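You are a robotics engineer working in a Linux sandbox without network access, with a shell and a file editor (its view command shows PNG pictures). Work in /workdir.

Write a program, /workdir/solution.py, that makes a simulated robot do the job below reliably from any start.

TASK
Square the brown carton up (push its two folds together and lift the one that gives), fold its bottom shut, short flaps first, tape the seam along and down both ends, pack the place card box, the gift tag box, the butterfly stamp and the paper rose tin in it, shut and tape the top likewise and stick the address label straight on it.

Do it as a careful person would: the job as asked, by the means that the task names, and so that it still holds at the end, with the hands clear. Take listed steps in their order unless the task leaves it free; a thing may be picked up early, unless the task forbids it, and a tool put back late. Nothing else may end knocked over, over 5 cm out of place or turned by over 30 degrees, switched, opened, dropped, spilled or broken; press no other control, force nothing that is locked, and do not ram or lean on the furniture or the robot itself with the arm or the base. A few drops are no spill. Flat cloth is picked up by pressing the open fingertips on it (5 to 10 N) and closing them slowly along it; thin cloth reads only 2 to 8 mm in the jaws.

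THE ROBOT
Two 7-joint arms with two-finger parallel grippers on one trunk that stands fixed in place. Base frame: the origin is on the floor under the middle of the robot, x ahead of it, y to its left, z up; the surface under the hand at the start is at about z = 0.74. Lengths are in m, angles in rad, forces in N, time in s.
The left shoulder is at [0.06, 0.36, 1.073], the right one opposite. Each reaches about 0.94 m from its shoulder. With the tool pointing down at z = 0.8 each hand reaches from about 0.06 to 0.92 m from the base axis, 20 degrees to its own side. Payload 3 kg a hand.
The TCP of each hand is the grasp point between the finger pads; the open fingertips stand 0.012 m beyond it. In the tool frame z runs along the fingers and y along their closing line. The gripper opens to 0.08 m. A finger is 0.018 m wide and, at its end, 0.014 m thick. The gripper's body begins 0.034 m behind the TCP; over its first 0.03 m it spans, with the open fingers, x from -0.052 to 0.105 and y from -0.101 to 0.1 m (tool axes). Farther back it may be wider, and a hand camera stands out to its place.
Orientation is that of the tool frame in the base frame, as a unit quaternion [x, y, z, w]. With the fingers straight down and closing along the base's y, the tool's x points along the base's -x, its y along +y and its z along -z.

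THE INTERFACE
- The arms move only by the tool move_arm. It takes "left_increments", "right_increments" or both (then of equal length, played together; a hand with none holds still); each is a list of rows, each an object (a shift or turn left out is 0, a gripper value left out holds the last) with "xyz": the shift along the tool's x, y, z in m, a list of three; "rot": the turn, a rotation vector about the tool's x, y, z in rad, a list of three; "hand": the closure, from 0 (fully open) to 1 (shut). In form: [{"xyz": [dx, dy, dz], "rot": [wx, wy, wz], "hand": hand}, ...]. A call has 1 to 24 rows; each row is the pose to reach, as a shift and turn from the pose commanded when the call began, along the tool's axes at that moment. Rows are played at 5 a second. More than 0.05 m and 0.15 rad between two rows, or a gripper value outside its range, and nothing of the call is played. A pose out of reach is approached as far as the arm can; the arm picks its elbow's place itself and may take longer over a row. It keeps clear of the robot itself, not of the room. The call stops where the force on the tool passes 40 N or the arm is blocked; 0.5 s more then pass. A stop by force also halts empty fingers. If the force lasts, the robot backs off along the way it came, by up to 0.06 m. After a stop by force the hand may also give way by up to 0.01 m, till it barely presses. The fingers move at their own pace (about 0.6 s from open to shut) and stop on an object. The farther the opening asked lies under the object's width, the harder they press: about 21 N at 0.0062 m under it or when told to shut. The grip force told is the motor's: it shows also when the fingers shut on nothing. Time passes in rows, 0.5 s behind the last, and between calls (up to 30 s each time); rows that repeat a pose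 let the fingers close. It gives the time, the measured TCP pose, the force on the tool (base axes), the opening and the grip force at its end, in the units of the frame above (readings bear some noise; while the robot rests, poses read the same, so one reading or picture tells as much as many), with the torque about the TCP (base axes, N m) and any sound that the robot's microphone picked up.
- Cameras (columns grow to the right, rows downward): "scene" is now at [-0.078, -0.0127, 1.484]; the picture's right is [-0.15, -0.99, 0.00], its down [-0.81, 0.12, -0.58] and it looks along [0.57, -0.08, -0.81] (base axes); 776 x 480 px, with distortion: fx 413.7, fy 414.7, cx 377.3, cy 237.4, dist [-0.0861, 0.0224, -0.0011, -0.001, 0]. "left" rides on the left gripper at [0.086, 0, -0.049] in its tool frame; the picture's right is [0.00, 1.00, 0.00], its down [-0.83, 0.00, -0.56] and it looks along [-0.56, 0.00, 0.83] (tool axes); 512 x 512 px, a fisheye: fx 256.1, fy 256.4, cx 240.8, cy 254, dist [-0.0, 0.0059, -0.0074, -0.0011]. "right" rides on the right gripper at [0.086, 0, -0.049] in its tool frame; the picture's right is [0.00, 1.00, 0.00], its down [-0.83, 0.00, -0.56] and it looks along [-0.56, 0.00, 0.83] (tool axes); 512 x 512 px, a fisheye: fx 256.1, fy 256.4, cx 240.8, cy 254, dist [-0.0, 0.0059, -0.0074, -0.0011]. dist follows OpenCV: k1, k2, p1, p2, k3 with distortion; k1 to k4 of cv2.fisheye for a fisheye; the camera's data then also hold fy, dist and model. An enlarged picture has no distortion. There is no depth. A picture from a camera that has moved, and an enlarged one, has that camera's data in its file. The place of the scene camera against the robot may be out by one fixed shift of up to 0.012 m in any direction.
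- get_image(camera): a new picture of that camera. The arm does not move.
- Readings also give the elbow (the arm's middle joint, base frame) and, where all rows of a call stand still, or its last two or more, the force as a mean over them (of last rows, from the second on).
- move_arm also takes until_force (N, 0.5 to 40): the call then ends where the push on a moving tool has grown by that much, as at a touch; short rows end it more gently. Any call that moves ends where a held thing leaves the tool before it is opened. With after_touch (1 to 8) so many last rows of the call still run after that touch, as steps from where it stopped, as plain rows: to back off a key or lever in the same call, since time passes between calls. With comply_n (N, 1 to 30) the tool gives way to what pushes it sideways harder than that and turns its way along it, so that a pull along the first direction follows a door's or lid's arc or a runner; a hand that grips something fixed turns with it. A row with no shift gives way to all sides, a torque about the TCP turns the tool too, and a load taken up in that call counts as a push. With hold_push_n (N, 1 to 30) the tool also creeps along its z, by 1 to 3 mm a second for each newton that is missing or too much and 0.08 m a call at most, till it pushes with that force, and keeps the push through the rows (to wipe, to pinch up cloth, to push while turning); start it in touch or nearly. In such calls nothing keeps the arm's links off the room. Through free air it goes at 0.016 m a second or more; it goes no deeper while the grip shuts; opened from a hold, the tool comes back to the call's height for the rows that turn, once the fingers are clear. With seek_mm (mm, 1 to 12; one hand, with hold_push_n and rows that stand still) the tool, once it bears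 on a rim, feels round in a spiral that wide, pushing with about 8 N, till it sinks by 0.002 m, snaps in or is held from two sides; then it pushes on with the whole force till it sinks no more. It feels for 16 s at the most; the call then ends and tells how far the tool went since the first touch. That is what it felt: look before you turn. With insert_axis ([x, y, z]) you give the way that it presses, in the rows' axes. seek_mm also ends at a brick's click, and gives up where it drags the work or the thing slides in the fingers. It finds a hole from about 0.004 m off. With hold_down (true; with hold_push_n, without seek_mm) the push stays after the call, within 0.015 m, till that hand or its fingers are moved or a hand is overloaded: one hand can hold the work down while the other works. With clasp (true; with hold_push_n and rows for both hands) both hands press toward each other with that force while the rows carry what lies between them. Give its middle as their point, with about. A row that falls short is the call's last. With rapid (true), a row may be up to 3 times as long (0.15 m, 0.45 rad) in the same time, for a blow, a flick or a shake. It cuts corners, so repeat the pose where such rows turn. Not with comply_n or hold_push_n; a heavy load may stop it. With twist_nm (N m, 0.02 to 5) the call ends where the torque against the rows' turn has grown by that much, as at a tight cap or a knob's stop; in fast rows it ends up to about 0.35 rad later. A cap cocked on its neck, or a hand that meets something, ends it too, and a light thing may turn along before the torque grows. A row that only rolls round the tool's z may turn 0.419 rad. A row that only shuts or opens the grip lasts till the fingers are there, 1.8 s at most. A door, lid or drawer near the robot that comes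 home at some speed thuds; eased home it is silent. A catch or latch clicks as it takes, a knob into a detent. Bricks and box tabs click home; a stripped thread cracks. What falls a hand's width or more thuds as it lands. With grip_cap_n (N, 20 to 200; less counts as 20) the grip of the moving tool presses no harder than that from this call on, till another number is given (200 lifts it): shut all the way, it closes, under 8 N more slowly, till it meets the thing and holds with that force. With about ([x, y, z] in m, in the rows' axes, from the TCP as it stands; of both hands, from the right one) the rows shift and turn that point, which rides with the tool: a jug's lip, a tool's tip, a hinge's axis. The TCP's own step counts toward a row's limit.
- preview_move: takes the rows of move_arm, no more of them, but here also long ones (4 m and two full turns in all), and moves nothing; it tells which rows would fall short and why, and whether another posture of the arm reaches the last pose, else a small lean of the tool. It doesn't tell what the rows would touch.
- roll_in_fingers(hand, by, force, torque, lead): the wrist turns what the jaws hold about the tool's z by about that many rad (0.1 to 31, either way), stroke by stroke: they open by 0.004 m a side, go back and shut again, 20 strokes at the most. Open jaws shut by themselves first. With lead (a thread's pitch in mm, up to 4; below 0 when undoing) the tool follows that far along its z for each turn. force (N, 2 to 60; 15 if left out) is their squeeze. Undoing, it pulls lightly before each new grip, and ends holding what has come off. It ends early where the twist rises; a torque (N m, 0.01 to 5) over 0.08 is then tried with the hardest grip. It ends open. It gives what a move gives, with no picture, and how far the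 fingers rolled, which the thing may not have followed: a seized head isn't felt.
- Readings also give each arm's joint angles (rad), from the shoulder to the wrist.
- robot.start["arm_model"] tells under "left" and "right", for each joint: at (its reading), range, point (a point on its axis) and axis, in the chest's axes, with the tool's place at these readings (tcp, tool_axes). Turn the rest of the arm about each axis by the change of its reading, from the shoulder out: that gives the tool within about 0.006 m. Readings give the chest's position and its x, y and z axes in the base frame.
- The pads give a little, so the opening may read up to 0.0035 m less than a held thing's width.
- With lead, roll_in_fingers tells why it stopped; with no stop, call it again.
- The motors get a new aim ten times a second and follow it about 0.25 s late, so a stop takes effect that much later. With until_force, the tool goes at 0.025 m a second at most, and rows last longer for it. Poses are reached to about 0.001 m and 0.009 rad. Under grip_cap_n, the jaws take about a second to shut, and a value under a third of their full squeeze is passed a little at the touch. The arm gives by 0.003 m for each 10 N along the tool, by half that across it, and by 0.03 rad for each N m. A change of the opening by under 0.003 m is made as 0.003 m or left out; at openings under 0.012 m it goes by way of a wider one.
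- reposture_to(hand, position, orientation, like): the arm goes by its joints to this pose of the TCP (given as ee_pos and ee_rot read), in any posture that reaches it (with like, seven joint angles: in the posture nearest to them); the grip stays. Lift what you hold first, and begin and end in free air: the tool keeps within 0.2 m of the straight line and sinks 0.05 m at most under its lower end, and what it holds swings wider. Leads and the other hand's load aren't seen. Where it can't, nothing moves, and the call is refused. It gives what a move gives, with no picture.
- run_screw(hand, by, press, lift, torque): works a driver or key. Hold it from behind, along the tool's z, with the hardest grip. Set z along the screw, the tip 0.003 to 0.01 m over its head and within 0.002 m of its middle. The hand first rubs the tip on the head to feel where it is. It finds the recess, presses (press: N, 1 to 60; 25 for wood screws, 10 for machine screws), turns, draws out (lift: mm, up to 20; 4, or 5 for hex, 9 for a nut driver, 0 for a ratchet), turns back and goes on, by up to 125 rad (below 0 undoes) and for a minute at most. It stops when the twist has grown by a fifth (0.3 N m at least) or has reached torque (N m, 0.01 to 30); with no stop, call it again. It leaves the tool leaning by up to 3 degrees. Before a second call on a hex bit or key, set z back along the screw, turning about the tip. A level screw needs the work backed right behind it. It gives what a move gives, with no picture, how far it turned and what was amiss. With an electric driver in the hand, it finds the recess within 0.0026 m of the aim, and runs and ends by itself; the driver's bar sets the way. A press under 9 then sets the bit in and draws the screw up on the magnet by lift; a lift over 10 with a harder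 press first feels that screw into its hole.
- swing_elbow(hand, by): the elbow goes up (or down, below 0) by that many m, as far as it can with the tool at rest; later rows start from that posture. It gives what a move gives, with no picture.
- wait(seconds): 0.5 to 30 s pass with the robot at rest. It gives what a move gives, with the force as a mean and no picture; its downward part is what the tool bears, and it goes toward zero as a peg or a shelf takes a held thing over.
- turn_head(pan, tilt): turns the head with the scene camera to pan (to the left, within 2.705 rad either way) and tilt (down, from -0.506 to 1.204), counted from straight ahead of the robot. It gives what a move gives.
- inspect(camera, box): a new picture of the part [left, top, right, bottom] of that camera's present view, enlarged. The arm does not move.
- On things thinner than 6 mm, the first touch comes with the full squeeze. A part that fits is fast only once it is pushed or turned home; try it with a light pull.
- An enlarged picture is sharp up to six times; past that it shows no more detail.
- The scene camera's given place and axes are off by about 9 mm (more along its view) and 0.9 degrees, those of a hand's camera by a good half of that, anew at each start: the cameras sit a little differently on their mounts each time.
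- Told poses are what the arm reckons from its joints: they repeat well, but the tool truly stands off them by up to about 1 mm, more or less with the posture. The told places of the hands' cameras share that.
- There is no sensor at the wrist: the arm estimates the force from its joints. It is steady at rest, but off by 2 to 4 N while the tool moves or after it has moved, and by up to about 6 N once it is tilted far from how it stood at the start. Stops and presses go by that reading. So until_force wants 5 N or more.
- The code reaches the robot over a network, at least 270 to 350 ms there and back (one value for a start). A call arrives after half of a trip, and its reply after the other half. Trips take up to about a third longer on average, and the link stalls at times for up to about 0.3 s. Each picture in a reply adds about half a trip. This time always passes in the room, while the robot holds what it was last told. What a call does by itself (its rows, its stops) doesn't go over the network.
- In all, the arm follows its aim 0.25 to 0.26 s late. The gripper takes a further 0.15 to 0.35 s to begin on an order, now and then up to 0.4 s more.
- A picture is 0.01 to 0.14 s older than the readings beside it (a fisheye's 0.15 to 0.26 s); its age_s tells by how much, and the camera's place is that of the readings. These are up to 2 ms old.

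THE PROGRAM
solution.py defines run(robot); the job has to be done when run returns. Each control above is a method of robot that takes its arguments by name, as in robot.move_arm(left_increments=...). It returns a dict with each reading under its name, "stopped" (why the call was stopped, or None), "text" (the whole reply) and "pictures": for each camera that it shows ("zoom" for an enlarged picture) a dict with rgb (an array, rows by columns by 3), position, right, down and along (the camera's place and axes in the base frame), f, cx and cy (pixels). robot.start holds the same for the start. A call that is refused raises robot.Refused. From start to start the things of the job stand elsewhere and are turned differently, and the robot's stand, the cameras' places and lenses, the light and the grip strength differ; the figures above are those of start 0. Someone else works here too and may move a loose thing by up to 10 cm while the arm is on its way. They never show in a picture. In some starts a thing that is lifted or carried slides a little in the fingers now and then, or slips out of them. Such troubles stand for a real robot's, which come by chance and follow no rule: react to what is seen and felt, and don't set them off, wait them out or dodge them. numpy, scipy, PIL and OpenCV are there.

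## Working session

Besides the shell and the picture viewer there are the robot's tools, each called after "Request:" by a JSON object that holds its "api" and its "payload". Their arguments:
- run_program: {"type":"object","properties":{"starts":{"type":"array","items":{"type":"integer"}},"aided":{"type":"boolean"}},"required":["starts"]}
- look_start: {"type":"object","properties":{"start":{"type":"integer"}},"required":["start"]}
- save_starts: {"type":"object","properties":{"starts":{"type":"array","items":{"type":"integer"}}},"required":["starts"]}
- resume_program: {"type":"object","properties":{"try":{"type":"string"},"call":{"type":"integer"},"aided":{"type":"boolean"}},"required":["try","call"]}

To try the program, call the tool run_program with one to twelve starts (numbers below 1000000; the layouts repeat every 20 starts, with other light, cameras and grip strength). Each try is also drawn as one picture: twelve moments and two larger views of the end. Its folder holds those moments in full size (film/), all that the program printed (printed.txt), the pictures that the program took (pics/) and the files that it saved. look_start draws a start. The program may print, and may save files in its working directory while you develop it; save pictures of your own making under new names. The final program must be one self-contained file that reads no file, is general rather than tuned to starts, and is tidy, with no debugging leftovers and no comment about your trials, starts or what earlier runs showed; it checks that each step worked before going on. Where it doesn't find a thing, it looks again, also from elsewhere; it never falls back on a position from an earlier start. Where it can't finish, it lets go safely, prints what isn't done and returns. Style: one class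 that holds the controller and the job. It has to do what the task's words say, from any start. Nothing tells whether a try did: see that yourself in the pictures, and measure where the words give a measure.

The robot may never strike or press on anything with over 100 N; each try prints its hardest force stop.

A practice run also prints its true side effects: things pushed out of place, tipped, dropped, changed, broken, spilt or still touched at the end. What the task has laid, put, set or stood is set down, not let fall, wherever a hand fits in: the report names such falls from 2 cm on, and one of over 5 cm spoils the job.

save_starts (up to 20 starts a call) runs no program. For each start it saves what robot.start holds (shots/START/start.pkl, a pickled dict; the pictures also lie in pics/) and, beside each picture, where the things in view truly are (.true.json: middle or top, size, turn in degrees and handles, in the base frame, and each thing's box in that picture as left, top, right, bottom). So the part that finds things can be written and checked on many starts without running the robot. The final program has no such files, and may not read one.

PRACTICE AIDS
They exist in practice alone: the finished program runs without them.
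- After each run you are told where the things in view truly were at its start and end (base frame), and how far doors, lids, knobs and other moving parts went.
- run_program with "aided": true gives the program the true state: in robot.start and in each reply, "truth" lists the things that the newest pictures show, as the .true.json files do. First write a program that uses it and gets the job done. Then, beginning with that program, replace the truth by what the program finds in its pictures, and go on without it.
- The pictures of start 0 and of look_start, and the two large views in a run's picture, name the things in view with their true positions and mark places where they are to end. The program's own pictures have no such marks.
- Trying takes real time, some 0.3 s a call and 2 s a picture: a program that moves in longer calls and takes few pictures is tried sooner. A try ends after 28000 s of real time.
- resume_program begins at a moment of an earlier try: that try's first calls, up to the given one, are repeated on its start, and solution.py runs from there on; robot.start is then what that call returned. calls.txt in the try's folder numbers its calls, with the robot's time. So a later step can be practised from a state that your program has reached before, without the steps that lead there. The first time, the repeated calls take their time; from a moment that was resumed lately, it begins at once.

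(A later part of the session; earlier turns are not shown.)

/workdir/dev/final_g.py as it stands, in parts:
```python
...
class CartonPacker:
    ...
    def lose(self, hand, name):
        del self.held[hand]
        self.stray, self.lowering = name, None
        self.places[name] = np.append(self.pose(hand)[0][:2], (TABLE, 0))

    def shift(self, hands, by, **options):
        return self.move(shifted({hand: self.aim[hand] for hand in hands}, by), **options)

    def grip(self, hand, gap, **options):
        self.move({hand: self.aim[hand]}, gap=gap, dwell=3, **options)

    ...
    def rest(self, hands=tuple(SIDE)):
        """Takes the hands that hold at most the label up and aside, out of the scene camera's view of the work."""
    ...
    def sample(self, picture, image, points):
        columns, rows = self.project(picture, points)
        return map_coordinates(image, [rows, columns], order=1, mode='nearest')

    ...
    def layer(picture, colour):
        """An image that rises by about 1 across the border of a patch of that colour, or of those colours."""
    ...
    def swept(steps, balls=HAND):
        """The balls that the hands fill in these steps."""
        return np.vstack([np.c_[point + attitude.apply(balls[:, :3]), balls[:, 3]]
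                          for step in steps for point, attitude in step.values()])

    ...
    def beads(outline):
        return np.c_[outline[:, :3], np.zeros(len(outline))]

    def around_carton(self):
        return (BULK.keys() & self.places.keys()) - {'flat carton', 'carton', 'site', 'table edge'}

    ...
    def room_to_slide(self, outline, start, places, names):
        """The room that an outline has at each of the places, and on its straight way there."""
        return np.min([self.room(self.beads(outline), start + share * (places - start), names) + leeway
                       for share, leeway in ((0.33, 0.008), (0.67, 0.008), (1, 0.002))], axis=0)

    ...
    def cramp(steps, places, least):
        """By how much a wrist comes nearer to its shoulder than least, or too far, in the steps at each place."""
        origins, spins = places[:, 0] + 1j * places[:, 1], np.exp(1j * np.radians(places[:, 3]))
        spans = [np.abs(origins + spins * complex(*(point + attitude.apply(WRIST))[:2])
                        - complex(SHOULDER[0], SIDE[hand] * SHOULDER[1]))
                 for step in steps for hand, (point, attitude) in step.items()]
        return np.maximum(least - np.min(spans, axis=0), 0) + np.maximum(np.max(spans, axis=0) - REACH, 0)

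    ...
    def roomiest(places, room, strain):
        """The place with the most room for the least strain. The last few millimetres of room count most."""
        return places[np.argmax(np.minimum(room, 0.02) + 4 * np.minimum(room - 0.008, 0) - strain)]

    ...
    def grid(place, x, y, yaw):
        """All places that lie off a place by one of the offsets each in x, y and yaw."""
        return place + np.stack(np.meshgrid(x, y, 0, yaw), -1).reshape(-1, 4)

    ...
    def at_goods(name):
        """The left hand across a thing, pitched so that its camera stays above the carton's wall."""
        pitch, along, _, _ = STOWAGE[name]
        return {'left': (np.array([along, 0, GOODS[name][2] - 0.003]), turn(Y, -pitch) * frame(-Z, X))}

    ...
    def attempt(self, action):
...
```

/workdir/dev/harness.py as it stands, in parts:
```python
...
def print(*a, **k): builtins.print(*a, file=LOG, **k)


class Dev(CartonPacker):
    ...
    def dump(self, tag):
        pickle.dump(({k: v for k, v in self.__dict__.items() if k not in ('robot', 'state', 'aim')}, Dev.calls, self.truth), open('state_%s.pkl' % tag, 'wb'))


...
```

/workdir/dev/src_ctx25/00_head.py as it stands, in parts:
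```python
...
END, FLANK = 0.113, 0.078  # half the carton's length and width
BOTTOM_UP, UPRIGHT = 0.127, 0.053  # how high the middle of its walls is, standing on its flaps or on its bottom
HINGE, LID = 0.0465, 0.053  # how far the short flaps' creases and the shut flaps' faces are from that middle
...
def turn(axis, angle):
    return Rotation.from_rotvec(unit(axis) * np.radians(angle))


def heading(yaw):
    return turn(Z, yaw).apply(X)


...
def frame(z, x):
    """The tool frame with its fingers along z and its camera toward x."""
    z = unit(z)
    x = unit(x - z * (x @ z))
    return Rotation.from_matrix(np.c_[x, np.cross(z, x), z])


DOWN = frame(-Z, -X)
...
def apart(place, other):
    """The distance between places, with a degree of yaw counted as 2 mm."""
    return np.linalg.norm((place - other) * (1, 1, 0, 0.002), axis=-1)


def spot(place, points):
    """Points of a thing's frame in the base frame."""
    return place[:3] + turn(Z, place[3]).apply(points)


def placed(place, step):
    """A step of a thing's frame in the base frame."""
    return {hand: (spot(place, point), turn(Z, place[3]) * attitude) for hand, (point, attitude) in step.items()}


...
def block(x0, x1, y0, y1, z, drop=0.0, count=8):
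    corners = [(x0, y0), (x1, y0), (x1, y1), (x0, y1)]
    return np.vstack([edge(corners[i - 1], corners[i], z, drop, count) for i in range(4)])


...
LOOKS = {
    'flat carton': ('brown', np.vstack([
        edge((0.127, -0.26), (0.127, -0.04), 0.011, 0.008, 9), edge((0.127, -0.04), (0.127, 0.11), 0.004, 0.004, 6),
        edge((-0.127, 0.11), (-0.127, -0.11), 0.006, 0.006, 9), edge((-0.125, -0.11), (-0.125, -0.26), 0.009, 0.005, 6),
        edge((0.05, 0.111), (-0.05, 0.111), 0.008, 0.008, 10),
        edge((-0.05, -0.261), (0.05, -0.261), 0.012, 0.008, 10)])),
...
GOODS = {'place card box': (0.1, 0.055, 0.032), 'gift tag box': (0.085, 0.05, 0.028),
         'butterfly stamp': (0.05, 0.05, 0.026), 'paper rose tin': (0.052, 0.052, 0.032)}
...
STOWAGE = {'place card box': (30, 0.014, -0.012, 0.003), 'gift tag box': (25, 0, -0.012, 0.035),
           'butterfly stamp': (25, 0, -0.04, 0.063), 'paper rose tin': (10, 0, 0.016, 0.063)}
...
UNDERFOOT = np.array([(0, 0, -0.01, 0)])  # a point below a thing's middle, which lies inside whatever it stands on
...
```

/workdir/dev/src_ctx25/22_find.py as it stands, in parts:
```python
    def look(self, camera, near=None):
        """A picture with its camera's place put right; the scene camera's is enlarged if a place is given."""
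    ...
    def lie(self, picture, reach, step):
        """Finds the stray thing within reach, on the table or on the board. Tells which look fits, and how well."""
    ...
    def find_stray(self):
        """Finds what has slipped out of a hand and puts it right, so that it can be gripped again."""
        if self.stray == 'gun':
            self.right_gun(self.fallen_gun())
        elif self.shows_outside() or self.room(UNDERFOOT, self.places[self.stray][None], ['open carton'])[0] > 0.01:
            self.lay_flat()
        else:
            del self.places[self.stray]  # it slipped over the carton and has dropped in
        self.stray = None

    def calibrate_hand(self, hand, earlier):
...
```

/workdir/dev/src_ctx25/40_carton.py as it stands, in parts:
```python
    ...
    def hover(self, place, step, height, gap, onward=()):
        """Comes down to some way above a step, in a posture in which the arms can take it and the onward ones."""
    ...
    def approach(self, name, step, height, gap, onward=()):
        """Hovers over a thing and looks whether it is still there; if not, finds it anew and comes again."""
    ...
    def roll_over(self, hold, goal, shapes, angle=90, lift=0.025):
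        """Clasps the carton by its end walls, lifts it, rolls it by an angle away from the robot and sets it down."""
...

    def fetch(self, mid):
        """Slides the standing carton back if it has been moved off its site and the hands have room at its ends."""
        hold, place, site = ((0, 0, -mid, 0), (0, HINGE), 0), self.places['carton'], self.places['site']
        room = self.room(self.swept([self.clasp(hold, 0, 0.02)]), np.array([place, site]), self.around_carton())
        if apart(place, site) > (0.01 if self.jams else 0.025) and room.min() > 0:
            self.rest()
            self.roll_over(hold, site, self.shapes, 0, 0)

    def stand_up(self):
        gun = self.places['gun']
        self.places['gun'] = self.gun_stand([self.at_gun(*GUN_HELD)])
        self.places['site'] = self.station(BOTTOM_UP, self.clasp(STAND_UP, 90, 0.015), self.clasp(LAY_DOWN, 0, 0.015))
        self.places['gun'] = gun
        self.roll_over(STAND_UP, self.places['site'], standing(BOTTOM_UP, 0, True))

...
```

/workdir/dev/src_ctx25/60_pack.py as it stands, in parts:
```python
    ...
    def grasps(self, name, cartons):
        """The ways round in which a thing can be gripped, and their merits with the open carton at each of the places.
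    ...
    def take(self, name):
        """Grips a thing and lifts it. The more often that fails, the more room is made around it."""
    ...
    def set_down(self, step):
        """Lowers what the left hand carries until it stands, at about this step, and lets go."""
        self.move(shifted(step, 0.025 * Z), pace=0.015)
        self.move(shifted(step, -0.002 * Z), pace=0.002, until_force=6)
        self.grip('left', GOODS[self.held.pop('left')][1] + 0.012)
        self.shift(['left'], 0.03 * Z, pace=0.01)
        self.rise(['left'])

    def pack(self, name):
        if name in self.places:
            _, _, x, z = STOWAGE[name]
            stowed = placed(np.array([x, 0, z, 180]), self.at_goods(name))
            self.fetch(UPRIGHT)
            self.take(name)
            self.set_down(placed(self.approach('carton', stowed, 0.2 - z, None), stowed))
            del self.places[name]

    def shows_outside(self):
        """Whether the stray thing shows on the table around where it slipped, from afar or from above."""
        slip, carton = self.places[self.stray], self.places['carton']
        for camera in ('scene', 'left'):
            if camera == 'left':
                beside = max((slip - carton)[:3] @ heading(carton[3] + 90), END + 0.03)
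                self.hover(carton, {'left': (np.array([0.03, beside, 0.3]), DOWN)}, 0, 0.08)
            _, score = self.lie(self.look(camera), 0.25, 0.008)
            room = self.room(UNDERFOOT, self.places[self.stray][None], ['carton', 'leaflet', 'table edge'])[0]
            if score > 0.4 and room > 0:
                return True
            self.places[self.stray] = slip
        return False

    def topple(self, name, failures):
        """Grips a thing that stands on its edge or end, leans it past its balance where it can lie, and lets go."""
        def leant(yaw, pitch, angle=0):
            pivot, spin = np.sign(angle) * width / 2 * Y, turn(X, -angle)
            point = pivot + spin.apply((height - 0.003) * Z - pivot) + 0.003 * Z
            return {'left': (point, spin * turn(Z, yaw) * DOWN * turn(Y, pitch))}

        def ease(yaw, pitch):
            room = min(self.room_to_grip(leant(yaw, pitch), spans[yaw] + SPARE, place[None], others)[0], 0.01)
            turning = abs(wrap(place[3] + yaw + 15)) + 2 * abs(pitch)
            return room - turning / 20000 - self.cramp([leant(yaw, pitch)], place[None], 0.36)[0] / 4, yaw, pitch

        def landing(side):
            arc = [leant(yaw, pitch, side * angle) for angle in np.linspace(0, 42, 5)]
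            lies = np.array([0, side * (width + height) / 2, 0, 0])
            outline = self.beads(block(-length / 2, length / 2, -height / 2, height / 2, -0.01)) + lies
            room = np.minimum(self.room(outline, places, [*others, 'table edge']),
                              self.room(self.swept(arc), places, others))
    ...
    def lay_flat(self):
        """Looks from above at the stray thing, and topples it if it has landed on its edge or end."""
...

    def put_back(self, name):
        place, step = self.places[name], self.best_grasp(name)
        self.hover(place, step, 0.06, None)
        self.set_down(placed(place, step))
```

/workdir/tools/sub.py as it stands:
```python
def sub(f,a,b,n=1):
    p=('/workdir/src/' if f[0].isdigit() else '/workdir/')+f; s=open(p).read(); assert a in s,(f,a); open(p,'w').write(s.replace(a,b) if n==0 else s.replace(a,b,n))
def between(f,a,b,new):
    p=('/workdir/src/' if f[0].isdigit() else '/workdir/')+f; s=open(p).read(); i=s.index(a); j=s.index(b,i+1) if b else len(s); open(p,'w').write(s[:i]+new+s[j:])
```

View /tmp/m.png

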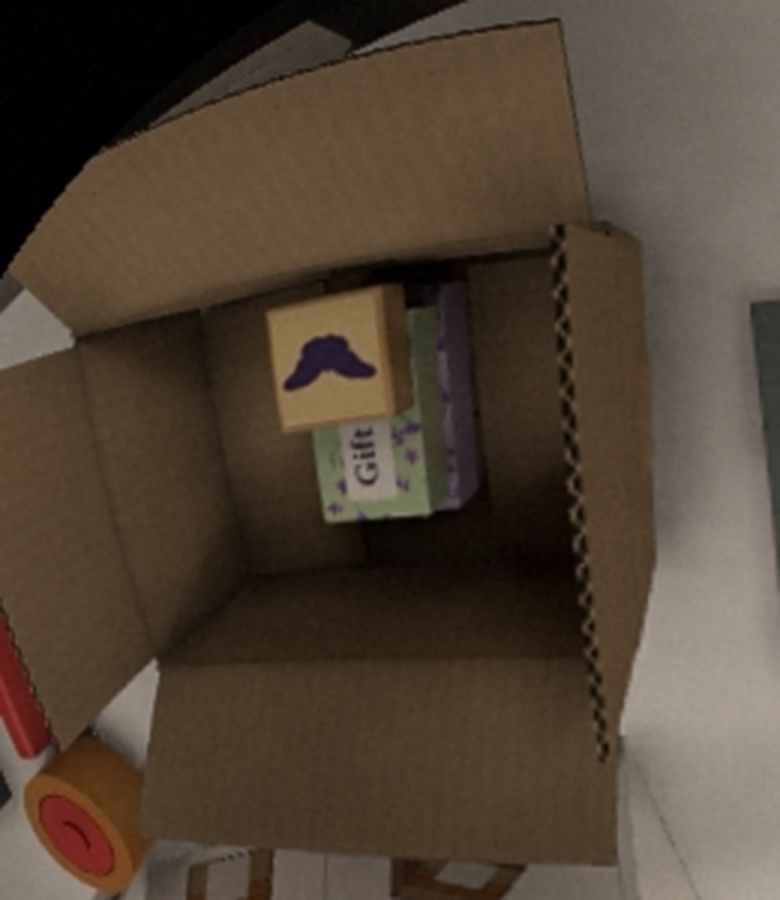

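```bash
cd /workdir && python3 - <<'EOF'
exec(open('/workdir/tools/sub.py').read())
sub('22_find.py','''        elif self.shows_outside() or self.room(UNDERFOOT, self.places[self.stray][None], ['open carton'])[0] > 0.01:
            self.lay_flat()
        else:
            del self.places[self.stray]  # it slipped over the carton and has dropped in
        self.stray = None
''','''        else:
            self.find_good()
        self.stray = None
''')
between('60_pack.py','    def pack(self, name):','    def topple(self','''    def pack(self, name):
        if name in self.places:
            _, _, x, z = STOWAGE[name]
            stowed = placed(np.array([x, 0, z, 180]), self.at_goods(name))
            if self.grasps(name, self.places['site'][None])[1].max() > -0.02:
                self.fetch(UPRIGHT)
            self.take(name)
            self.set_down(placed(self.approach('carton', stowed, 0.2 - z, None), stowed))
            del self.places[name]

    def peer(self, x, y, attitude=DOWN):
        """A picture by the left hand from high over a point in the carton's frame."""
        self.hover(self.places['carton'], {'left': (np.array([x, y, 0.3]), attitude)}, 0, 0.08)
        return self.look('left')

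    def shows_inside(self):
        """Whether the stray thing's colour shows in the carton, where all is lighter than the floor that is brown."""
        picture = self.peer(0.086, 0)
        floor = spot(self.places['carton'], [(x / 500, y / 500, 0.02) for x in range(-35, 36) for y in range(-52, 53)])
        own, brown, light = (self.sample(picture, self.layer(picture, colour), floor)
                             for colour in (LOOKS[self.stray][0], 'brown', 'light'))
        bare = (brown > 0.3) & (light < np.median(light) + 0.4)
        return np.mean((own > 0.5) & ~bare) > 0.015

    def shows_outside(self):
        """Whether the stray thing shows on the table: from afar, from above where it slipped, or behind the carton."""
        slip, carton = self.places[self.stray], self.places['carton']
        beside = max((slip - carton)[:3] @ heading(carton[3] + 90), END + 0.03)
        self.rest()
        for view in (None, (0.03, beside), (0.135, 0.03, frame(-Z, X + Y))):
            _, score = self.lie(self.peer(*view) if view else self.look('scene'), 0.25, 0.008)
            room = self.room(UNDERFOOT, self.places[self.stray][None], ['carton', 'leaflet', 'table edge'])[0]
            if score > 0.4 and room > 0:
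                return True
            self.places[self.stray] = slip
        return False

    def uncover(self, name):
        """Slides the carton away from a thing that has landed behind it, where no hand fits in."""
        place, things = self.places['carton'], self.around_carton()
        places = self.grid(place, np.arange(-16, 1) * 0.01, np.arange(-15, 16) * 0.01, 0)
        foot, clasp = block(-FLANK, FLANK, -END, END, 0), self.clasp(sliding(UPRIGHT), 0, 0.02)
        free, way = self.grasps(name, places)[1].max(0), apart(places, place)
        if (self.places[name] - place)[:3] @ heading(place[3]) > FLANK and free[way.argmin()] < -0.02:
            room = np.min([self.room(self.swept([clasp]), places, things),
                           self.room_to_slide(foot, place, places, things),
                           self.room(self.beads(0.8 * foot), places, ['table edge'])], axis=0)
            strain = 0.03 * way - free + self.cramp([clasp], places, 0.25) / 4
            self.fetch(UPRIGHT, self.roomiest(places, room, strain))

''')
sub('60_pack.py','''    def put_back(self, name):''','''    def find_good(self):
        """Looks whether the stray thing has dropped into the carton, and else finds it outside and makes it ready."""
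        over_carton = self.room(UNDERFOOT, self.places[self.stray][None], ['open carton'])[0] < 0.01
        if over_carton and self.shows_inside():
            del self.places[self.stray]
        elif self.shows_outside() or not over_carton:
            self.uncover(self.stray)
            self.lay_flat()
        else:
            raise RuntimeError(f'the {self.stray} is neither in the carton nor to be seen around it')

    def put_back(self, name):''')
between('40_carton.py','    def fetch(self, mid):','    def stand_up(self','''    def fetch(self, mid, goal=None):
        """Slides the standing carton back to its site, or to another goal, if the hands have room at its ends."""
        hold, place, goal = sliding(mid), self.places['carton'], self.places['site'] if goal is None else goal
        room = self.room(self.swept([self.clasp(hold, 0, 0.02)]), np.array([place, goal]), self.around_carton())
        if apart(place, goal) > (0.01 if self.jams else 0.025) and room.min() > 0:
            self.rest()
            self.roll_over(hold, goal, self.shapes, 0, 0)

''')
EOF
sed -n 148,184p src/00_head.py
```

```text
def lying(reach, *angles):
    """Corners of the carton on its side, for each angle of its end walls. Its middle counts where it is held."""
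    return [np.array([(x, y - 0.8 * up[1], 0.003 + z) + k * up for x in (-BOTTOM_UP, reach) for k in (0, 1)
                      for y, z in ((-END, 0), (END, 0), (-0.108, 0.006 * k - 0.003), (0.108, 0.006 * k - 0.003))])
            for up in (turn(X, -angle).apply(-0.15 * Y) for angle in angles)]


def standing(mid, fold, short_flaps=False):
    """Corners of the standing carton for each shear that it may have.

    Its long flaps are folded in by an angle, and its short ones may still stand up."""
    rim = (0.0765 - 0.075 * np.sin(np.radians(fold)), 0.108, mid + 0.051 + 0.075 * np.cos(np.radians(fold)))
    corners = [rim] + [(x, y, z) for x, y in ((FLANK, 0.108), (0.073, END)) for z in (0.002, mid + 0.05)]
    if short_flaps:
        corners.append((0.072, END, mid + 0.122))
    return [np.array([(a * x, b * y + shear * a * x, z) for x, y, z in corners for a in (-1, 1) for b in (-1, 1)])
            for shear in (-0.04, 0, 0.04)]


def leaning(outline, angle, pivot=(0, 0, 0), at=(0, 0, 0)):
    """An outline turned about a pivot so that it rises along x at that angle, and put with that pivot at a point."""
    rise = turn(Y, -angle)
    return np.c_[at + rise.apply(outline[:, :3] - pivot), rise.apply(outline[:, 3:6]), outline[:, 6]]


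def handle(end):
    """The outline of the gun's handle, from its butt to where it goes out of sight."""
    return np.vstack([edge((-0.055, -0.011), (end, -0.011), 0.04, 0.022),
                      edge((end, 0.011), (-0.055, 0.011), 0.04, 0.022),
                      edge((-0.0615, 0.008), (-0.0615, -0.008), 0.039, 0.02)])


def wheel(radius, width):
    """The outline of a roll that stands on its rim, with its axis along y."""
    rims = [(radius * np.sin(angle), side * width / 2, radius + rise, 0, side, 0, 2 * rise) for side in (-1, 1)
```

```bash
cd /workdir && python3 - <<'EOF'
exec(open('/workdir/tools/sub.py').read())
sub('00_head.py','''def leaning(outline,''','''def sliding(mid):
    """How the standing carton is clasped to be slid."""
    return (0, 0, -mid, 0), (0, HINGE), 0


def leaning(outline,''')
EOF
cat > dev/x53.py <<'EOF'

def EXTRA(s):
    rng = np.random.default_rng(int(abs(s.places['gun'][0]) * 1e6))
    topple, lie, peer, fetch, inside = s.topple, s.lie, s.peer, s.fetch, s.shows_inside
    rel = lambda p: np.round(turn(Z, -s.places['carton'][3]).apply(np.array(p)[:3] - s.places['carton'][:3]) * 1e3)
    def t2(name, failures): print('  TOPPLE', name, failures, rel(s.places[name]), '#%d' % Dev.calls); topple(name, failures)
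    def l2(*a):
        s.scores = []; r = lie(*a); print('  LIE', r[0], np.round(s.scores, 2), rel(s.places[s.stray]), '#%d' % Dev.calls); return r
    def p2(*a):
        p = peer(*a)
        if a[0] == 0.086: pickle.dump((p, s.places['carton'], s.stray, rel(s.truth[s.stray]['centre'])), open('in_%d.pkl' % Dev.calls, 'wb'))
        return p
    def f2(mid, goal=None):
        if goal is not None: print('  SLIDE', rel(goal), '#%d' % Dev.calls)
        fetch(mid, goal)
    def i2(): r = inside(); print('  INSIDE', s.stray, r); return r
    s.topple, s.lie, s.peer, s.fetch, s.shows_inside = t2, l2, p2, f2, i2
    behind = rng.choice(list(GOODS)[:3])
    for n in GOODS:
        if n not in s.places: continue
        s.stray = n; s.shows_inside(); s.stray = None
        def drop():
            s.take(n); _, _, x, z = STOWAGE[n]; step = placed(np.array([x, 0, z, 180]), s.at_goods(n))
            s.hover(s.places['carton'], step, 0.25 - z, None)
            out = n in (behind, 'paper rose tin')
            to = (rng.uniform(0.14, 0.16) - x, rng.uniform(-0.06, 0.06), 0) if out else (rng.uniform(-0.02, 0.02), rng.uniform(-0.05, 0.05), 0)
            s.shift(['left'], turn(Z, s.places['carton'][3]).apply(to), roughly=True)
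            s.lose('left', n); s.grip('left', 0.08); s.rest()
        if not s.attempt(drop): return
        s.look('scene'); s.look('left'); t = s.truth[n]
        print('DROP', n, rel(t['centre']), 'tilt', t['tilt'], '#%d' % Dev.calls); s.dump('d' + n[:5].strip())
        ok = s.attempt(lambda: s.pack(n))
        s.rest(); s.look('scene'); t = s.truth[n]; print('  END', ok, rel(t['centre']), 'tilt', t['tilt'], '#%d' % Dev.calls)
        if not ok: return
    print('FOLD', s.attempt(lambda: s.fetch(UPRIGHT)), rel(s.places['site']))
    builtins.print(''.join(l for l in open('log.txt') if not l.startswith('==') and 'INHAND' not in l and 'STRAIN' not in l and 'ELBOW' not in l)[-10:])
EOF
python3 tools/build.py 0 7 -x dev/x53.py
```

```text
(no output)
```

Request:
{"api": "run_program", "payload": {"starts": [360,369,354,351,357,343], "aided": true}}

```text
start 360: the program ran to its end; ended at 697 s after 307 calls; force stops 0; side effects: oc cards was dropped, not set down; place card box was let fall 24 cm into its place; picture: runs/154_start360/film.png
truly, at the start (base frame, m): brown carton middle [0.365, 0.015, 0.742], turned -88.0 degrees; place card box middle [0.489, 0.374, 0.762], turned -8.0 degrees; brown carton inside top [0.32, 0.013, 0.818], turned -88.0 degrees; gift tag box middle [0.582, 0.364, 0.76], turned -8.0 degrees; butterfly stamp middle [0.471, 0.243, 0.759], turned -3.0 degrees; paper rose tin middle [0.564, 0.23, 0.762], turned -8.0 degrees; address label middle [0.44, -0.511, 0.815], turned -108.0 degrees; brown carton back top flap middle [0.458, -0.132, 0.751], turned to 0.0 degrees (shut 90.0, open 0.0); order board middle [0.527, 0.306, 0.743], turned -8.0 degrees; brown carton front top flap middle [0.453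, 0.017, 0.742], turned to 0.0 degrees (shut 90.0, open 0.0); brown carton back wall middle [0.369, -0.135, 0.751], turned to 178.0 degrees (shut 90.0, open 0.0); brown carton left top flap middle [0.448, 0.052, 0.748], turned to 0.0 degrees (shut 90.0, open 0.0); carton leaflet middle [0.714, -0.139, 0.873], turned -89.0 degrees; brown carton left wall middle [0.363, 0.05, 0.748], turned to 2.0 degrees (shut 90.0, open 0.0); brown carton back bottom flap middle [0.28, -0.138, 0.751], turned to 0.0 degrees (shut 90.0, open 0.0); red parcel tape gun middle [0.404, -0.316, 0.769], turned 3.0 degrees
truly, at the end (base frame, m): brown carton middle [0.341, 0.045, 0.792], turned 75.0 degrees; place card box middle [0.408, 0.031, 0.76], turned 75.0 degrees; brown carton inside top [0.415, 0.025, 0.748], turned 75.0 degrees; gift tag box middle [0.582, 0.364, 0.76], turned -8.0 degrees; butterfly stamp middle [0.471, 0.243, 0.759], turned -3.0 degrees; paper rose tin middle [0.564, 0.23, 0.762], turned -8.0 degrees; address label middle [0.44, -0.511, 0.815], turned -108.0 degrees; red parcel tape gun middle [0.521, -0.336, 0.769], turned -16.0 degrees; label feeder middle [0.464, -0.519, 0.777], turned -108.0 degrees; order board middle [0.527, 0.306, 0.743], turned -8.0 degrees; brown carton right top flap middle [0.445, 0.136, 0.877], turned to 1.4 degrees (shut 90.0, open 0.0); carton leaflet middle [0.721, -0.137, 0.873], turned -88.0 degrees; brown carton right wall middle [0.445, 0.136, 0.792], turned to 87.6 degrees (shut 90.0, open 0.0); brown carton left top flap middle [0.388, -0.079, 0.877], turned to 1.4 degrees (shut 90.0, open 0.0)
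truly, parts that move: brown carton back top flap turns from 90 (shut) to 0 (open) degrees: 0 at the start, -88.6 to 1.3 on the way, -44.5 at the end; brown carton front top flap turns from 90 (shut) to 0 (open) degrees: 0 at the start, -86.6 to 1.4 on the way, -43.4 at the end; brown carton back wall turns from 90 (shut) to 0 (open) degrees: 178 at the start, 45.6 to 178 on the way, 92.4 at the end; brown carton left top flap turns from 90 (shut) to 0 (open) degrees: 0 at the start, 0 to 3.6 on the way, 1.4 at the end; brown carton left wall turns from 90 (shut) to 0 (open) degrees: 2 at the start, 2 to 134.4 on the way, 87.6 at the end; brown carton back bottom flap turns from 90 (shut) to 0 (open) degrees: 0 at the start, -1.5 to 90.3 on the way, 90.1 at the end; brown carton right top flap turns from 90 (shut) to 0 (open) degrees: -0 at the start, -0 to 2.1 on the way, 1.4 at the end; brown carton right wall turns from 90 (shut) to 0 (open) degrees: 2 at the start, 2 to 134.4 on the way, 87.6 at the end

start 369: the program ran to its end; ended at 668 s after 305 calls; force stops 0; side effects: oc cards was dropped, not set down; place card box was let fall 21 cm into its place; picture: runs/154_start369/film.png
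truly, at the start (base frame, m): brown carton middle [0.539, 0.087, 0.742], turned -99.0 degrees; place card box middle [0.575, 0.316, 0.762], turned 173.0 degrees; brown carton inside top [0.495, 0.094, 0.818], turned -99.0 degrees; gift tag box middle [0.481, 0.324, 0.76], turned 173.0 degrees; butterfly stamp middle [0.591, 0.447, 0.759], turned 178.0 degrees; paper rose tin middle [0.497, 0.458, 0.762], turned 173.0 degrees; address label middle [0.521, -0.459, 0.815], turned -68.0 degrees; order board middle [0.536, 0.383, 0.743], turned 173.0 degrees; brown carton back wall middle [0.515, -0.061, 0.751], turned to 178.0 degrees (shut 90.0, open 0.0); brown carton back top flap middle [0.603, -0.075, 0.751], turned to 0.0 degrees (shut 90.0, open 0.0); brown carton back bottom flap middle [0.427, -0.047, 0.751], turned to 0.0 degrees (shut 90.0, open 0.0); brown carton left wall middle [0.545, 0.121, 0.748], turned to 2.0 degrees (shut 90.0, open 0.0); brown carton front top flap middle [0.627, 0.073, 0.742], turned to 0.0 degrees (shut 90.0, open 0.0); brown carton front bottom flap middle [0.451, 0.101, 0.742], turned to 0.0 degrees (shut 90.0, open 0.0); brown carton left top flap middle [0.629, 0.108, 0.748], turned to 0.0 degrees (shut 90.0, open 0.0); brown carton left bottom flap middle [0.461, 0.135, 0.748], turned to 0.0 degrees (shut 90.0, open 0.0)
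truly, at the end (base frame, m): brown carton middle [0.448, 0.111, 0.792], turned 75.0 degrees; place card box middle [0.695, 0.079, 0.791], turned 94.0 degrees; brown carton inside top [0.522, 0.091, 0.748], turned 75.0 degrees; gift tag box middle [0.482, 0.326, 0.76], turned 172.0 degrees; butterfly stamp middle [0.591, 0.447, 0.759], turned 178.0 degrees; paper rose tin middle [0.497, 0.458, 0.762], turned 173.0 degrees; address label middle [0.521, -0.459, 0.815], turned -68.0 degrees; brown carton right top flap middle [0.551, 0.202, 0.877], turned to 1.4 degrees (shut 90.0, open 0.0); label feeder middle [0.545, -0.449, 0.777], turned -68.0 degrees; red parcel tape gun middle [0.533, -0.272, 0.769], turned 3.0 degrees; order board middle [0.536, 0.383, 0.743], turned 173.0 degrees; brown carton right wall middle [0.552, 0.203, 0.792], turned to 87.6 degrees (shut 90.0, open 0.0); brown carton back top flap middle [0.624, 0.071, 0.871], turned to -43.9 degrees (shut 90.0, open 0.0); brown carton front top flap middle [0.423, 0.118, 0.871], turned to -43.3 degrees (shut 90.0, open 0.0); brown carton right bottom flap middle [0.543, 0.165, 0.746], turned to 89.9 degrees (shut 90.0, open 0.0); brown carton back wall middle [0.598, 0.078, 0.792], turned to 92.4 degrees (shut 90.0, open 0.0)
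truly, parts that move: brown carton back wall turns from 90 (shut) to 0 (open) degrees: 178 at the start, 45.6 to 178 on the way, 92.4 at the end; brown carton back top flap turns from 90 (shut) to 0 (open) degrees: 0 at the start, -87.8 to 0.9 on the way, -43.9 at the end; brown carton back bottom flap turns from 90 (shut) to 0 (open) degrees: 0 at the start, 0 to 90.3 on the way, 90.1 at the end; brown carton left wall turns from 90 (shut) to 0 (open) degrees: 2 at the start, 2 to 134.4 on the way, 87.6 at the end; brown carton front top flap turns from 90 (shut) to 0 (open) degrees: 0 at the start, -87.3 to 1.5 on the way, -43.3 at the end; brown carton front bottom flap turns from 90 (shut) to 0 (open) degrees: 0 at the start, 0 to 90.3 on the way, 90.2 at the end; brown carton left top flap turns from 90 (shut) to 0 (open) degrees: 0 at the start, 0 to 1.6 on the way, 1.4 at the end; brown carton left bottom flap turns from 90 (shut) to 0 (open) degrees: 0 at the start, 0 to 168 on the way, 89.9 at the end

start 354: the program ran to its end; ended at 663 s after 304 calls; force stops 0; side effects: oc cards was dropped, not set down; place card box was let fall 21 cm into its place; picture: runs/154_start354/film.png
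truly, at the start (base frame, m): brown carton middle [0.415, 0.064, 0.742], turned -66.0 degrees; place card box middle [0.416, 0.33, 0.762], turned 81.0 degrees; brown carton inside top [0.374, 0.046, 0.818], turned -66.0 degrees; gift tag box middle [0.427, 0.423, 0.76], turned 81.0 degrees; butterfly stamp middle [0.546, 0.309, 0.759], turned 86.0 degrees; paper rose tin middle [0.561, 0.402, 0.762], turned 81.0 degrees; address label middle [0.499, -0.448, 0.815], turned -82.0 degrees; brown carton back wall middle [0.475, -0.074, 0.751], turned to 178.0 degrees (shut 90.0, open 0.0); brown carton back bottom flap middle [0.393, -0.109, 0.751], turned to 0.0 degrees (shut 90.0, open 0.0); brown carton back top flap middle [0.556, -0.038, 0.751], turned to 0.0 degrees (shut 90.0, open 0.0); red parcel tape gun middle [0.486, -0.28, 0.769], turned 6.0 degrees; brown carton front bottom flap middle [0.333, 0.028, 0.742], turned to 0.0 degrees (shut 90.0, open 0.0); brown carton front top flap middle [0.496, 0.099, 0.742], turned to 0.0 degrees (shut 90.0, open 0.0); brown carton left wall middle [0.401, 0.096, 0.748], turned to 2.0 degrees (shut 90.0, open 0.0); order board middle [0.484, 0.366, 0.743], turned 81.0 degrees; brown carton left bottom flap middle [0.323, 0.062, 0.748], turned to 0.0 degrees (shut 90.0, open 0.0)
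truly, at the end (base frame, m): brown carton middle [0.428, 0.091, 0.792], turned 75.0 degrees; place card box middle [0.686, 0.058, 0.791], turned 84.0 degrees; brown carton inside top [0.502, 0.07, 0.748], turned 75.0 degrees; gift tag box middle [0.427, 0.423, 0.76], turned 81.0 degrees; butterfly stamp middle [0.546, 0.309, 0.759], turned 86.0 degrees; paper rose tin middle [0.561, 0.402, 0.762], turned 81.0 degrees; address label middle [0.499, -0.448, 0.815], turned -82.0 degrees; brown carton right top flap middle [0.532, 0.181, 0.877], turned to 0.5 degrees (shut 90.0, open 0.0); label feeder middle [0.525, -0.444, 0.777], turned -82.0 degrees; order board middle [0.484, 0.366, 0.743], turned 81.0 degrees; red parcel tape gun middle [0.508, -0.238, 0.769], turned 14.0 degrees; brown carton right wall middle [0.533, 0.181, 0.792], turned to 87.5 degrees (shut 90.0, open 0.0); brown carton back top flap middle [0.603, 0.049, 0.871], turned to -43.2 degrees (shut 90.0, open 0.0); brown carton front top flap middle [0.403, 0.097, 0.871], turned to -42.8 degrees (shut 90.0, open 0.0); brown carton right bottom flap middle [0.524, 0.144, 0.746], turned to 89.9 degrees (shut 90.0, open 0.0); brown carton left top flap middle [0.474, -0.034, 0.877], turned to 1.4 degrees (shut 90.0, open 0.0)
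truly, parts that move: brown carton back wall turns from 90 (shut) to 0 (open) degrees: 178 at the start, 45.8 to 178 on the way, 92.5 at the end; brown carton back bottom flap turns from 90 (shut) to 0 (open) degrees: 0 at the start, 0 to 90.3 on the way, 90.1 at the end; brown carton back top flap turns from 90 (shut) to 0 (open) degrees: 0 at the start, -87 to 1.2 on the way, -43.2 at the end; brown carton front bottom flap turns from 90 (shut) to 0 (open) degrees: 0 at the start, 0 to 90.3 on the way, 90.2 at the end; brown carton front top flap turns from 90 (shut) to 0 (open) degrees: 0 at the start, -86.5 to 0.7 on the way, -42.8 at the end; brown carton left wall turns from 90 (shut) to 0 (open) degrees: 2 at the start, 2 to 134.2 on the way, 87.5 at the end; brown carton left bottom flap turns from 90 (shut) to 0 (open) degrees: 0 at the start, 0 to 169.1 on the way, 89.9 at the end; brown carton left top flap turns from 90 (shut) to 0 (open) degrees: 0 at the start, 0 to 1.6 on the way, 1.4 at the end

start 351: the program ran to its end; ended at 645 s after 291 calls; force stops 0; side effects: oc cards was dropped, not set down; place card box was let fall 19 cm into its place; picture: runs/154_start351/film.png
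truly, at the start (base frame, m): brown carton middle [0.634, 0.079, 0.742], turned -90.0 degrees; place card box middle [0.631, 0.295, 0.762], turned 123.0 degrees; brown carton inside top [0.589, 0.079, 0.818], turned -90.0 degrees; gift tag box middle [0.578, 0.372, 0.76], turned 123.0 degrees; butterfly stamp middle [0.742, 0.366, 0.759], turned 128.0 degrees; paper rose tin middle [0.691, 0.445, 0.762], turned 123.0 degrees; address label middle [0.632, -0.492, 0.815], turned -112.0 degrees; brown carton back bottom flap middle [0.544, -0.07, 0.751], turned to 0.0 degrees (shut 90.0, open 0.0); order board middle [0.658, 0.368, 0.743], turned 123.0 degrees; brown carton back wall middle [0.632, -0.071, 0.751], turned to 178.0 degrees (shut 90.0, open 0.0); brown carton front bottom flap middle [0.545, 0.079, 0.742], turned to 0.0 degrees (shut 90.0, open 0.0); brown carton left bottom flap middle [0.549, 0.115, 0.748], turned to 0.0 degrees (shut 90.0, open 0.0); brown carton left wall middle [0.634, 0.114, 0.748], turned to 2.0 degrees (shut 90.0, open 0.0); brown carton back top flap middle [0.721, -0.072, 0.751], turned to 0.0 degrees (shut 90.0, open 0.0); brown carton front top flap middle [0.722, 0.078, 0.742], turned to 0.0 degrees (shut 90.0, open 0.0); brown carton left top flap middle [0.719, 0.113, 0.748], turned to 0.0 degrees (shut 90.0, open 0.0)
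truly, at the end (base frame, m): brown carton middle [0.495, 0.081, 0.792], turned 76.0 degrees; place card box middle [0.549, 0.127, 0.805], turned 64.0 degrees; gift tag box middle [0.578, 0.372, 0.76], turned 123.0 degrees; butterfly stamp middle [0.742, 0.366, 0.759], turned 128.0 degrees; paper rose tin middle [0.691, 0.445, 0.762], turned 123.0 degrees; address label middle [0.632, -0.492, 0.815], turned -112.0 degrees; brown carton right top flap middle [0.598, 0.173, 0.877], turned to 0.4 degrees (shut 90.0, open 0.0); label feeder middle [0.656, -0.502, 0.777], turned -112.0 degrees; red parcel tape gun middle [0.629, -0.322, 0.769], turned -8.0 degrees; order board middle [0.658, 0.368, 0.743], turned 123.0 degrees; brown carton right wall middle [0.598, 0.173, 0.792], turned to 87.6 degrees (shut 90.0, open 0.0); brown carton front top flap middle [0.469, 0.087, 0.87], turned to -44.1 degrees (shut 90.0, open 0.0); brown carton left top flap middle [0.543, -0.043, 0.877], turned to 1.4 degrees (shut 90.0, open 0.0); brown carton back top flap middle [0.671, 0.042, 0.871], turned to -43.7 degrees (shut 90.0, open 0.0); brown carton right bottom flap middle [0.59, 0.136, 0.746], turned to 89.9 degrees (shut 90.0, open 0.0)
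truly, parts that move: brown carton back bottom flap turns from 90 (shut) to 0 (open) degrees: 0 at the start, 0 to 90.3 on the way, 90 at the end; brown carton back wall turns from 90 (shut) to 0 (open) degrees: 178 at the start, 45.4 to 178 on the way, 92.4 at the end; brown carton front bottom flap turns from 90 (shut) to 0 (open) degrees: 0 at the start, 0 to 90.3 on the way, 90.2 at the end; brown carton left bottom flap turns from 90 (shut) to 0 (open) degrees: 0 at the start, 0 to 169.9 on the way, 89.9 at the end; brown carton left wall turns from 90 (shut) to 0 (open) degrees: 2 at the start, 2 to 134.6 on the way, 87.6 at the end; brown carton back top flap turns from 90 (shut) to 0 (open) degrees: 0 at the start, -86.1 to 1 on the way, -43.7 at the end; brown carton front top flap turns from 90 (shut) to 0 (open) degrees: 0 at the start, -87.7 to 1.1 on the way, -44.1 at the end; brown carton left top flap turns from 90 (shut) to 0 (open) degrees: 0 at the start, 0 to 3.4 on the way, 1.4 at the end

start 357: the program ran to its end; ended at 619 s after 290 calls; force stops 0; side effects: oc cards was dropped, not set down; place card box was let fall 23 cm into its place; picture: runs/154_start357/film.png
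truly, at the start (base frame, m): place card box middle [0.623, 0.389, 0.762], turned -81.0 degrees; brown carton inside top [0.486, 0.095, 0.818], turned -105.0 degrees; gift tag box middle [0.641, 0.297, 0.76], turned -81.0 degrees; butterfly stamp middle [0.493, 0.368, 0.759], turned -76.0 degrees; paper rose tin middle [0.508, 0.275, 0.762], turned -81.0 degrees; address label middle [0.572, -0.517, 0.815], turned -75.0 degrees; brown carton back wall middle [0.49, -0.062, 0.751], turned to 178.0 degrees (shut 90.0, open 0.0); brown carton back bottom flap middle [0.404, -0.039, 0.751], turned to 0.0 degrees (shut 90.0, open 0.0); brown carton back top flap middle [0.576, -0.085, 0.751], turned to 0.0 degrees (shut 90.0, open 0.0); order board middle [0.57, 0.333, 0.743], turned -81.0 degrees; brown carton front bottom flap middle [0.443, 0.106, 0.742], turned to 0.0 degrees (shut 90.0, open 0.0); brown carton left wall middle [0.538, 0.117, 0.748], turned to 2.0 degrees (shut 90.0, open 0.0); brown carton front top flap middle [0.614, 0.06, 0.742], turned to 0.0 degrees (shut 90.0, open 0.0); brown carton left bottom flap middle [0.456, 0.139, 0.748], turned to 0.0 degrees (shut 90.0, open 0.0); brown carton left top flap middle [0.62, 0.095, 0.748], turned to 0.0 degrees (shut 90.0, open 0.0); red parcel tape gun middle [0.526, -0.306, 0.769], turned 2.0 degrees
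truly, at the end (base frame, m): brown carton middle [0.428, 0.075, 0.792], turned 75.0 degrees; place card box middle [0.487, 0.034, 0.762], turned -104.0 degrees; brown carton inside top [0.502, 0.055, 0.748], turned 75.0 degrees; gift tag box middle [0.641, 0.297, 0.76], turned -81.0 degrees; butterfly stamp middle [0.493, 0.368, 0.759], turned -76.0 degrees; paper rose tin middle [0.508, 0.275, 0.762], turned -81.0 degrees; address label middle [0.572, -0.517, 0.815], turned -75.0 degrees; brown carton right top flap middle [0.532, 0.165, 0.877], turned to 1.4 degrees (shut 90.0, open 0.0); label feeder middle [0.597, -0.511, 0.777], turned -75.0 degrees; red parcel tape gun middle [0.525, -0.308, 0.769], turned 2.0 degrees; order board middle [0.57, 0.333, 0.743], turned -81.0 degrees; brown carton right wall middle [0.532, 0.166, 0.792], turned to 87.6 degrees (shut 90.0, open 0.0); brown carton back top flap middle [0.603, 0.034, 0.871], turned to -43.4 degrees (shut 90.0, open 0.0); brown carton left top flap middle [0.474, -0.049, 0.877], turned to 1.4 degrees (shut 90.0, open 0.0); brown carton front top flap middle [0.403, 0.082, 0.871], turned to -42.7 degrees (shut 90.0, open 0.0); brown carton right bottom flap middle [0.524, 0.129, 0.746], turned to 89.8 degrees (shut 90.0, open 0.0)
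truly, parts that move: brown carton back wall turns from 90 (shut) to 0 (open) degrees: 178 at the start, 45.7 to 178 on the way, 92.4 at the end; brown carton back bottom flap turns from 90 (shut) to 0 (open) degrees: 0 at the start, -1.4 to 90.3 on the way, 90.1 at the end; brown carton back top flap turns from 90 (shut) to 0 (open) degrees: 0 at the start, -87.9 to 1 on the way, -43.4 at the end; brown carton front bottom flap turns from 90 (shut) to 0 (open) degrees: 0 at the start, -1.5 to 90.3 on the way, 90 at the end; brown carton left wall turns from 90 (shut) to 0 (open) degrees: 2 at the start, 2 to 134.3 on the way, 87.6 at the end; brown carton front top flap turns from 90 (shut) to 0 (open) degrees: 0 at the start, -86.3 to 1.5 on the way, -42.7 at the end; brown carton left bottom flap turns from 90 (shut) to 0 (open) degrees: 0 at the start, 0 to 169.3 on the way, 89.8 at the end; brown carton left top flap turns from 90 (shut) to 0 (open) degrees: 0 at the start, 0 to 2.5 on the way, 1.4 at the end

start 343: the program ran to its end; ended at 645 s after 298 calls; force stops 0; side effects: oc cards was dropped, not set down; place card box was let fall 24 cm into its place; picture: runs/154_start343/film.png
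truly, at the start (base frame, m): brown carton middle [0.606, 0.066, 0.742], turned -86.0 degrees; place card box middle [0.649, 0.363, 0.762], turned 68.0 degrees; brown carton inside top [0.562, 0.063, 0.818], turned -86.0 degrees; gift tag box middle [0.681, 0.451, 0.76], turned 68.0 degrees; butterfly stamp middle [0.771, 0.313, 0.759], turned 73.0 degrees; paper rose tin middle [0.806, 0.401, 0.762], turned 68.0 degrees; address label middle [0.58, -0.53, 0.815], turned -54.0 degrees; brown carton back wall middle [0.616, -0.083, 0.751], turned to 178.0 degrees (shut 90.0, open 0.0); brown carton back top flap middle [0.705, -0.078, 0.751], turned to 0.0 degrees (shut 90.0, open 0.0); red parcel tape gun middle [0.657, -0.336, 0.769], turned 0.0 degrees; brown carton right bottom flap middle [0.534, -0.124, 0.744], turned to -0.0 degrees (shut 90.0, open 0.0); brown carton back bottom flap middle [0.528, -0.089, 0.751], turned to 0.0 degrees (shut 90.0, open 0.0); carton leaflet middle [0.912, -0.005, 0.873], turned -79.0 degrees; brown carton front top flap middle [0.695, 0.072, 0.742], turned to 0.0 degrees (shut 90.0, open 0.0); brown carton front bottom flap middle [0.518, 0.06, 0.742], turned to 0.0 degrees (shut 90.0, open 0.0); brown carton left wall middle [0.604, 0.101, 0.748], turned to 2.0 degrees (shut 90.0, open 0.0)
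truly, at the end (base frame, m): brown carton middle [0.489, 0.064, 0.792], turned 75.0 degrees; place card box middle [0.571, 0.062, 0.762], turned 75.0 degrees; gift tag box middle [0.681, 0.451, 0.76], turned 68.0 degrees; butterfly stamp middle [0.771, 0.313, 0.759], turned 73.0 degrees; paper rose tin middle [0.806, 0.401, 0.762], turned 68.0 degrees; address label middle [0.58, -0.53, 0.815], turned -54.0 degrees; brown carton right top flap middle [0.593, 0.155, 0.877], turned to 1.2 degrees (shut 90.0, open 0.0); label feeder middle [0.601, -0.514, 0.777], turned -54.0 degrees; red parcel tape gun middle [0.649, -0.309, 0.769], turned 1.0 degrees; order board middle [0.724, 0.383, 0.743], turned 68.0 degrees; brown carton right wall middle [0.593, 0.155, 0.792], turned to 87.8 degrees (shut 90.0, open 0.0); brown carton left top flap middle [0.536, -0.06, 0.877], turned to 1.4 degrees (shut 90.0, open 0.0); brown carton front top flap middle [0.464, 0.071, 0.871], turned to -43.8 degrees (shut 90.0, open 0.0); brown carton back top flap middle [0.664, 0.023, 0.871], turned to -43.5 degrees (shut 90.0, open 0.0); brown carton right bottom flap middle [0.585, 0.118, 0.746], turned to 89.8 degrees (shut 90.0, open 0.0); brown carton left wall middle [0.535, -0.061, 0.792], turned to 87.8 degrees (shut 90.0, open 0.0)
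truly, parts that move: brown carton back wall turns from 90 (shut) to 0 (open) degrees: 178 at the start, 45.4 to 178 on the way, 92.2 at the end; brown carton back top flap turns from 90 (shut) to 0 (open) degrees: 0 at the start, -85.7 to 1.7 on the way, -43.5 at the end; brown carton right bottom flap turns from 90 (shut) to 0 (open) degrees: -0 at the start, -0 to 162.7 on the way, 89.8 at the end; brown carton back bottom flap turns from 90 (shut) to 0 (open) degrees: 0 at the start, 0 to 90.3 on the way, 90.1 at the end; brown carton front top flap turns from 90 (shut) to 0 (open) degrees: 0 at the start, -86.3 to 0.6 on the way, -43.8 at the end; brown carton front bottom flap turns from 90 (shut) to 0 (open) degrees: 0 at the start, 0 to 90.4 on the way, 90.1 at the end; brown carton left wall turns from 90 (shut) to 0 (open) degrees: 2 at the start, 2 to 134.6 on the way, 87.8 at the end; brown carton right wall turns from 90 (shut) to 0 (open) degrees: 2 at the start, 2 to 90 on the way, 87.8 at the end
```

```bash
cd /workdir; for d in runs/154_*; do echo "### $d"; sed -n '/^== 7/,$p' $d/log.txt | grep -v "INHAND\|ELBOW\|PEAK" | cut -c1-190; done
```

```text
### runs/154_start343
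== 7 spread the top flaps: call 278 t 610 [  0.565   0.05    0.74  -15.   ] bbf90 btf-43 fbf90 ftf-43 lbf89 ltf1 rbf89 rtf1 rw87 carton 1.0 3.0 0.0
  INSIDE place card box False
DROP place card box [ 3. 13. 22.] tilt 4 #297
FAILED at call 297 AttributeError("Can't get local object 'EXTRA.<locals>.t2'") ['EXTRA:2119', 'dump:2064']
left [0.6   0.4   1.081] [ 0.3  0.6 -0.3] [-1.59  0.56  1.7   2.04 -0.6   1.24  0.36]
right [ 0.6  -0.4   1.08] [ 0.7  0.1 -0.4] [-1.58  0.56  1.7   2.04 -0.6   1.24  0.36]
### runs/154_start351
== 7 spread the top flaps: call 271 t 609 [  0.57    0.065   0.74  -15.   ] bbf90 btf-43 fbf90 ftf-44 lbf89 ltf1 rbf89 rw87 carton -2.0 1.5 0.0
  INSIDE place card box False
DROP place card box [-36.  54.  65.] tilt 116 #290
FAILED at call 290 AttributeError("Can't get local object 'EXTRA.<locals>.t2'") ['EXTRA:2119', 'dump:2064']
left [0.6  0.4  1.08] [ 0.1 -1.1 -0.1] [-1.58  0.58  1.7   2.04 -0.61  1.25  0.36]
right [ 0.6   -0.4    1.081] [-1.3 -0.8  0.3] [-1.58  0.56  1.7   2.04 -0.6   1.25  0.36]
### runs/154_start354
== 7 spread the top flaps: call 284 t 629 [  0.505   0.075   0.74  -15.   ] bbf90 btf-43 fbf90 ftf-42 lbf89 ltf1 rbf89 rw87 carton 1.5 1.5 0.0
  INSIDE place card box False
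DROP place card box [179.  30.  51.] tilt 122 #303
FAILED at call 303 AttributeError("Can't get local object 'EXTRA.<locals>.t2'") ['EXTRA:2119', 'dump:2064']
left [0.6  0.4  1.08] [ 0.3 -2.4  1.3] [-1.58  0.57  1.7   2.04 -0.6   1.24  0.36]
right [ 0.6  -0.4   1.08] [-1.3  1.1 -1.3] [-1.58  0.57  1.7   2.04 -0.6   1.25  0.35]
### runs/154_start357
== 7 spread the top flaps: call 270 t 586 [  0.505   0.06    0.74  -15.   ] bbf90 btf-43 fbf90 ftf-42 lbf89 ltf1 rbf89 rtf1 rw87 carton 2.0 2.0 0.0
  INSIDE place card box False
DROP place card box [-11. -30.  22.] tilt 6 #289
FAILED at call 289 AttributeError("Can't get local object 'EXTRA.<locals>.t2'") ['EXTRA:2119', 'dump:2064']
left [0.6  0.4  1.08] [-0.7 -0.2 -0.2] [-1.58  0.57  1.7   2.04 -0.6   1.24  0.36]
right [ 0.6  -0.4   1.08] [ 0.4 -0.7  1.6] [-1.58  0.56  1.7   2.04 -0.59  1.24  0.35]
### runs/154_start360
== 7 spread the top flaps: call 288 t 660 [  0.42   0.03   0.74 -15.  ] bbf90 btf-44 fbf90 ftf-43 lbf89 ltf1 rbf90 rtf1 rw87 carton 4.0 1.5 0.0
  INSIDE place card box False
DROP place card box [-12.  -2.  20.] tilt 0 #306
FAILED at call 306 AttributeError("Can't get local object 'EXTRA.<locals>.t2'") ['EXTRA:2119', 'dump:2064']
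left [0.599 0.399 1.08 ] [-0.2 -0.7 -1.1] [-1.58  0.56  1.7   2.04 -0.6   1.25  0.36]
right [ 0.6   -0.399  1.08 ] [0.8 1.1 1.2] [-1.58  0.57  1.7   2.04 -0.6   1.25  0.35]
### runs/154_start369
== 7 spread the top flaps: call 285 t 631 [  0.525   0.095   0.74  -15.   ] bbf90 btf-43 fbf90 ftf-43 lbf89 ltf1 rbf89 rtf1 rw87 carton 0.0 1.0 0.0
  INSIDE place card box False
DROP place card box [168.  29.  51.] tilt 122 #304
FAILED at call 304 AttributeError("Can't get local object 'EXTRA.<locals>.t2'") ['EXTRA:2119', 'dump:2064']
left [0.601 0.4   1.08 ] [-0.3 -0.6 -0.4] [-1.58  0.56  1.7   2.04 -0.6   1.25  0.36]
right [ 0.6  -0.4   1.08] [-1.3 -1.  -1.3] [-1.59  0.56  1.7   2.05 -0.6   1.24  0.36]
```

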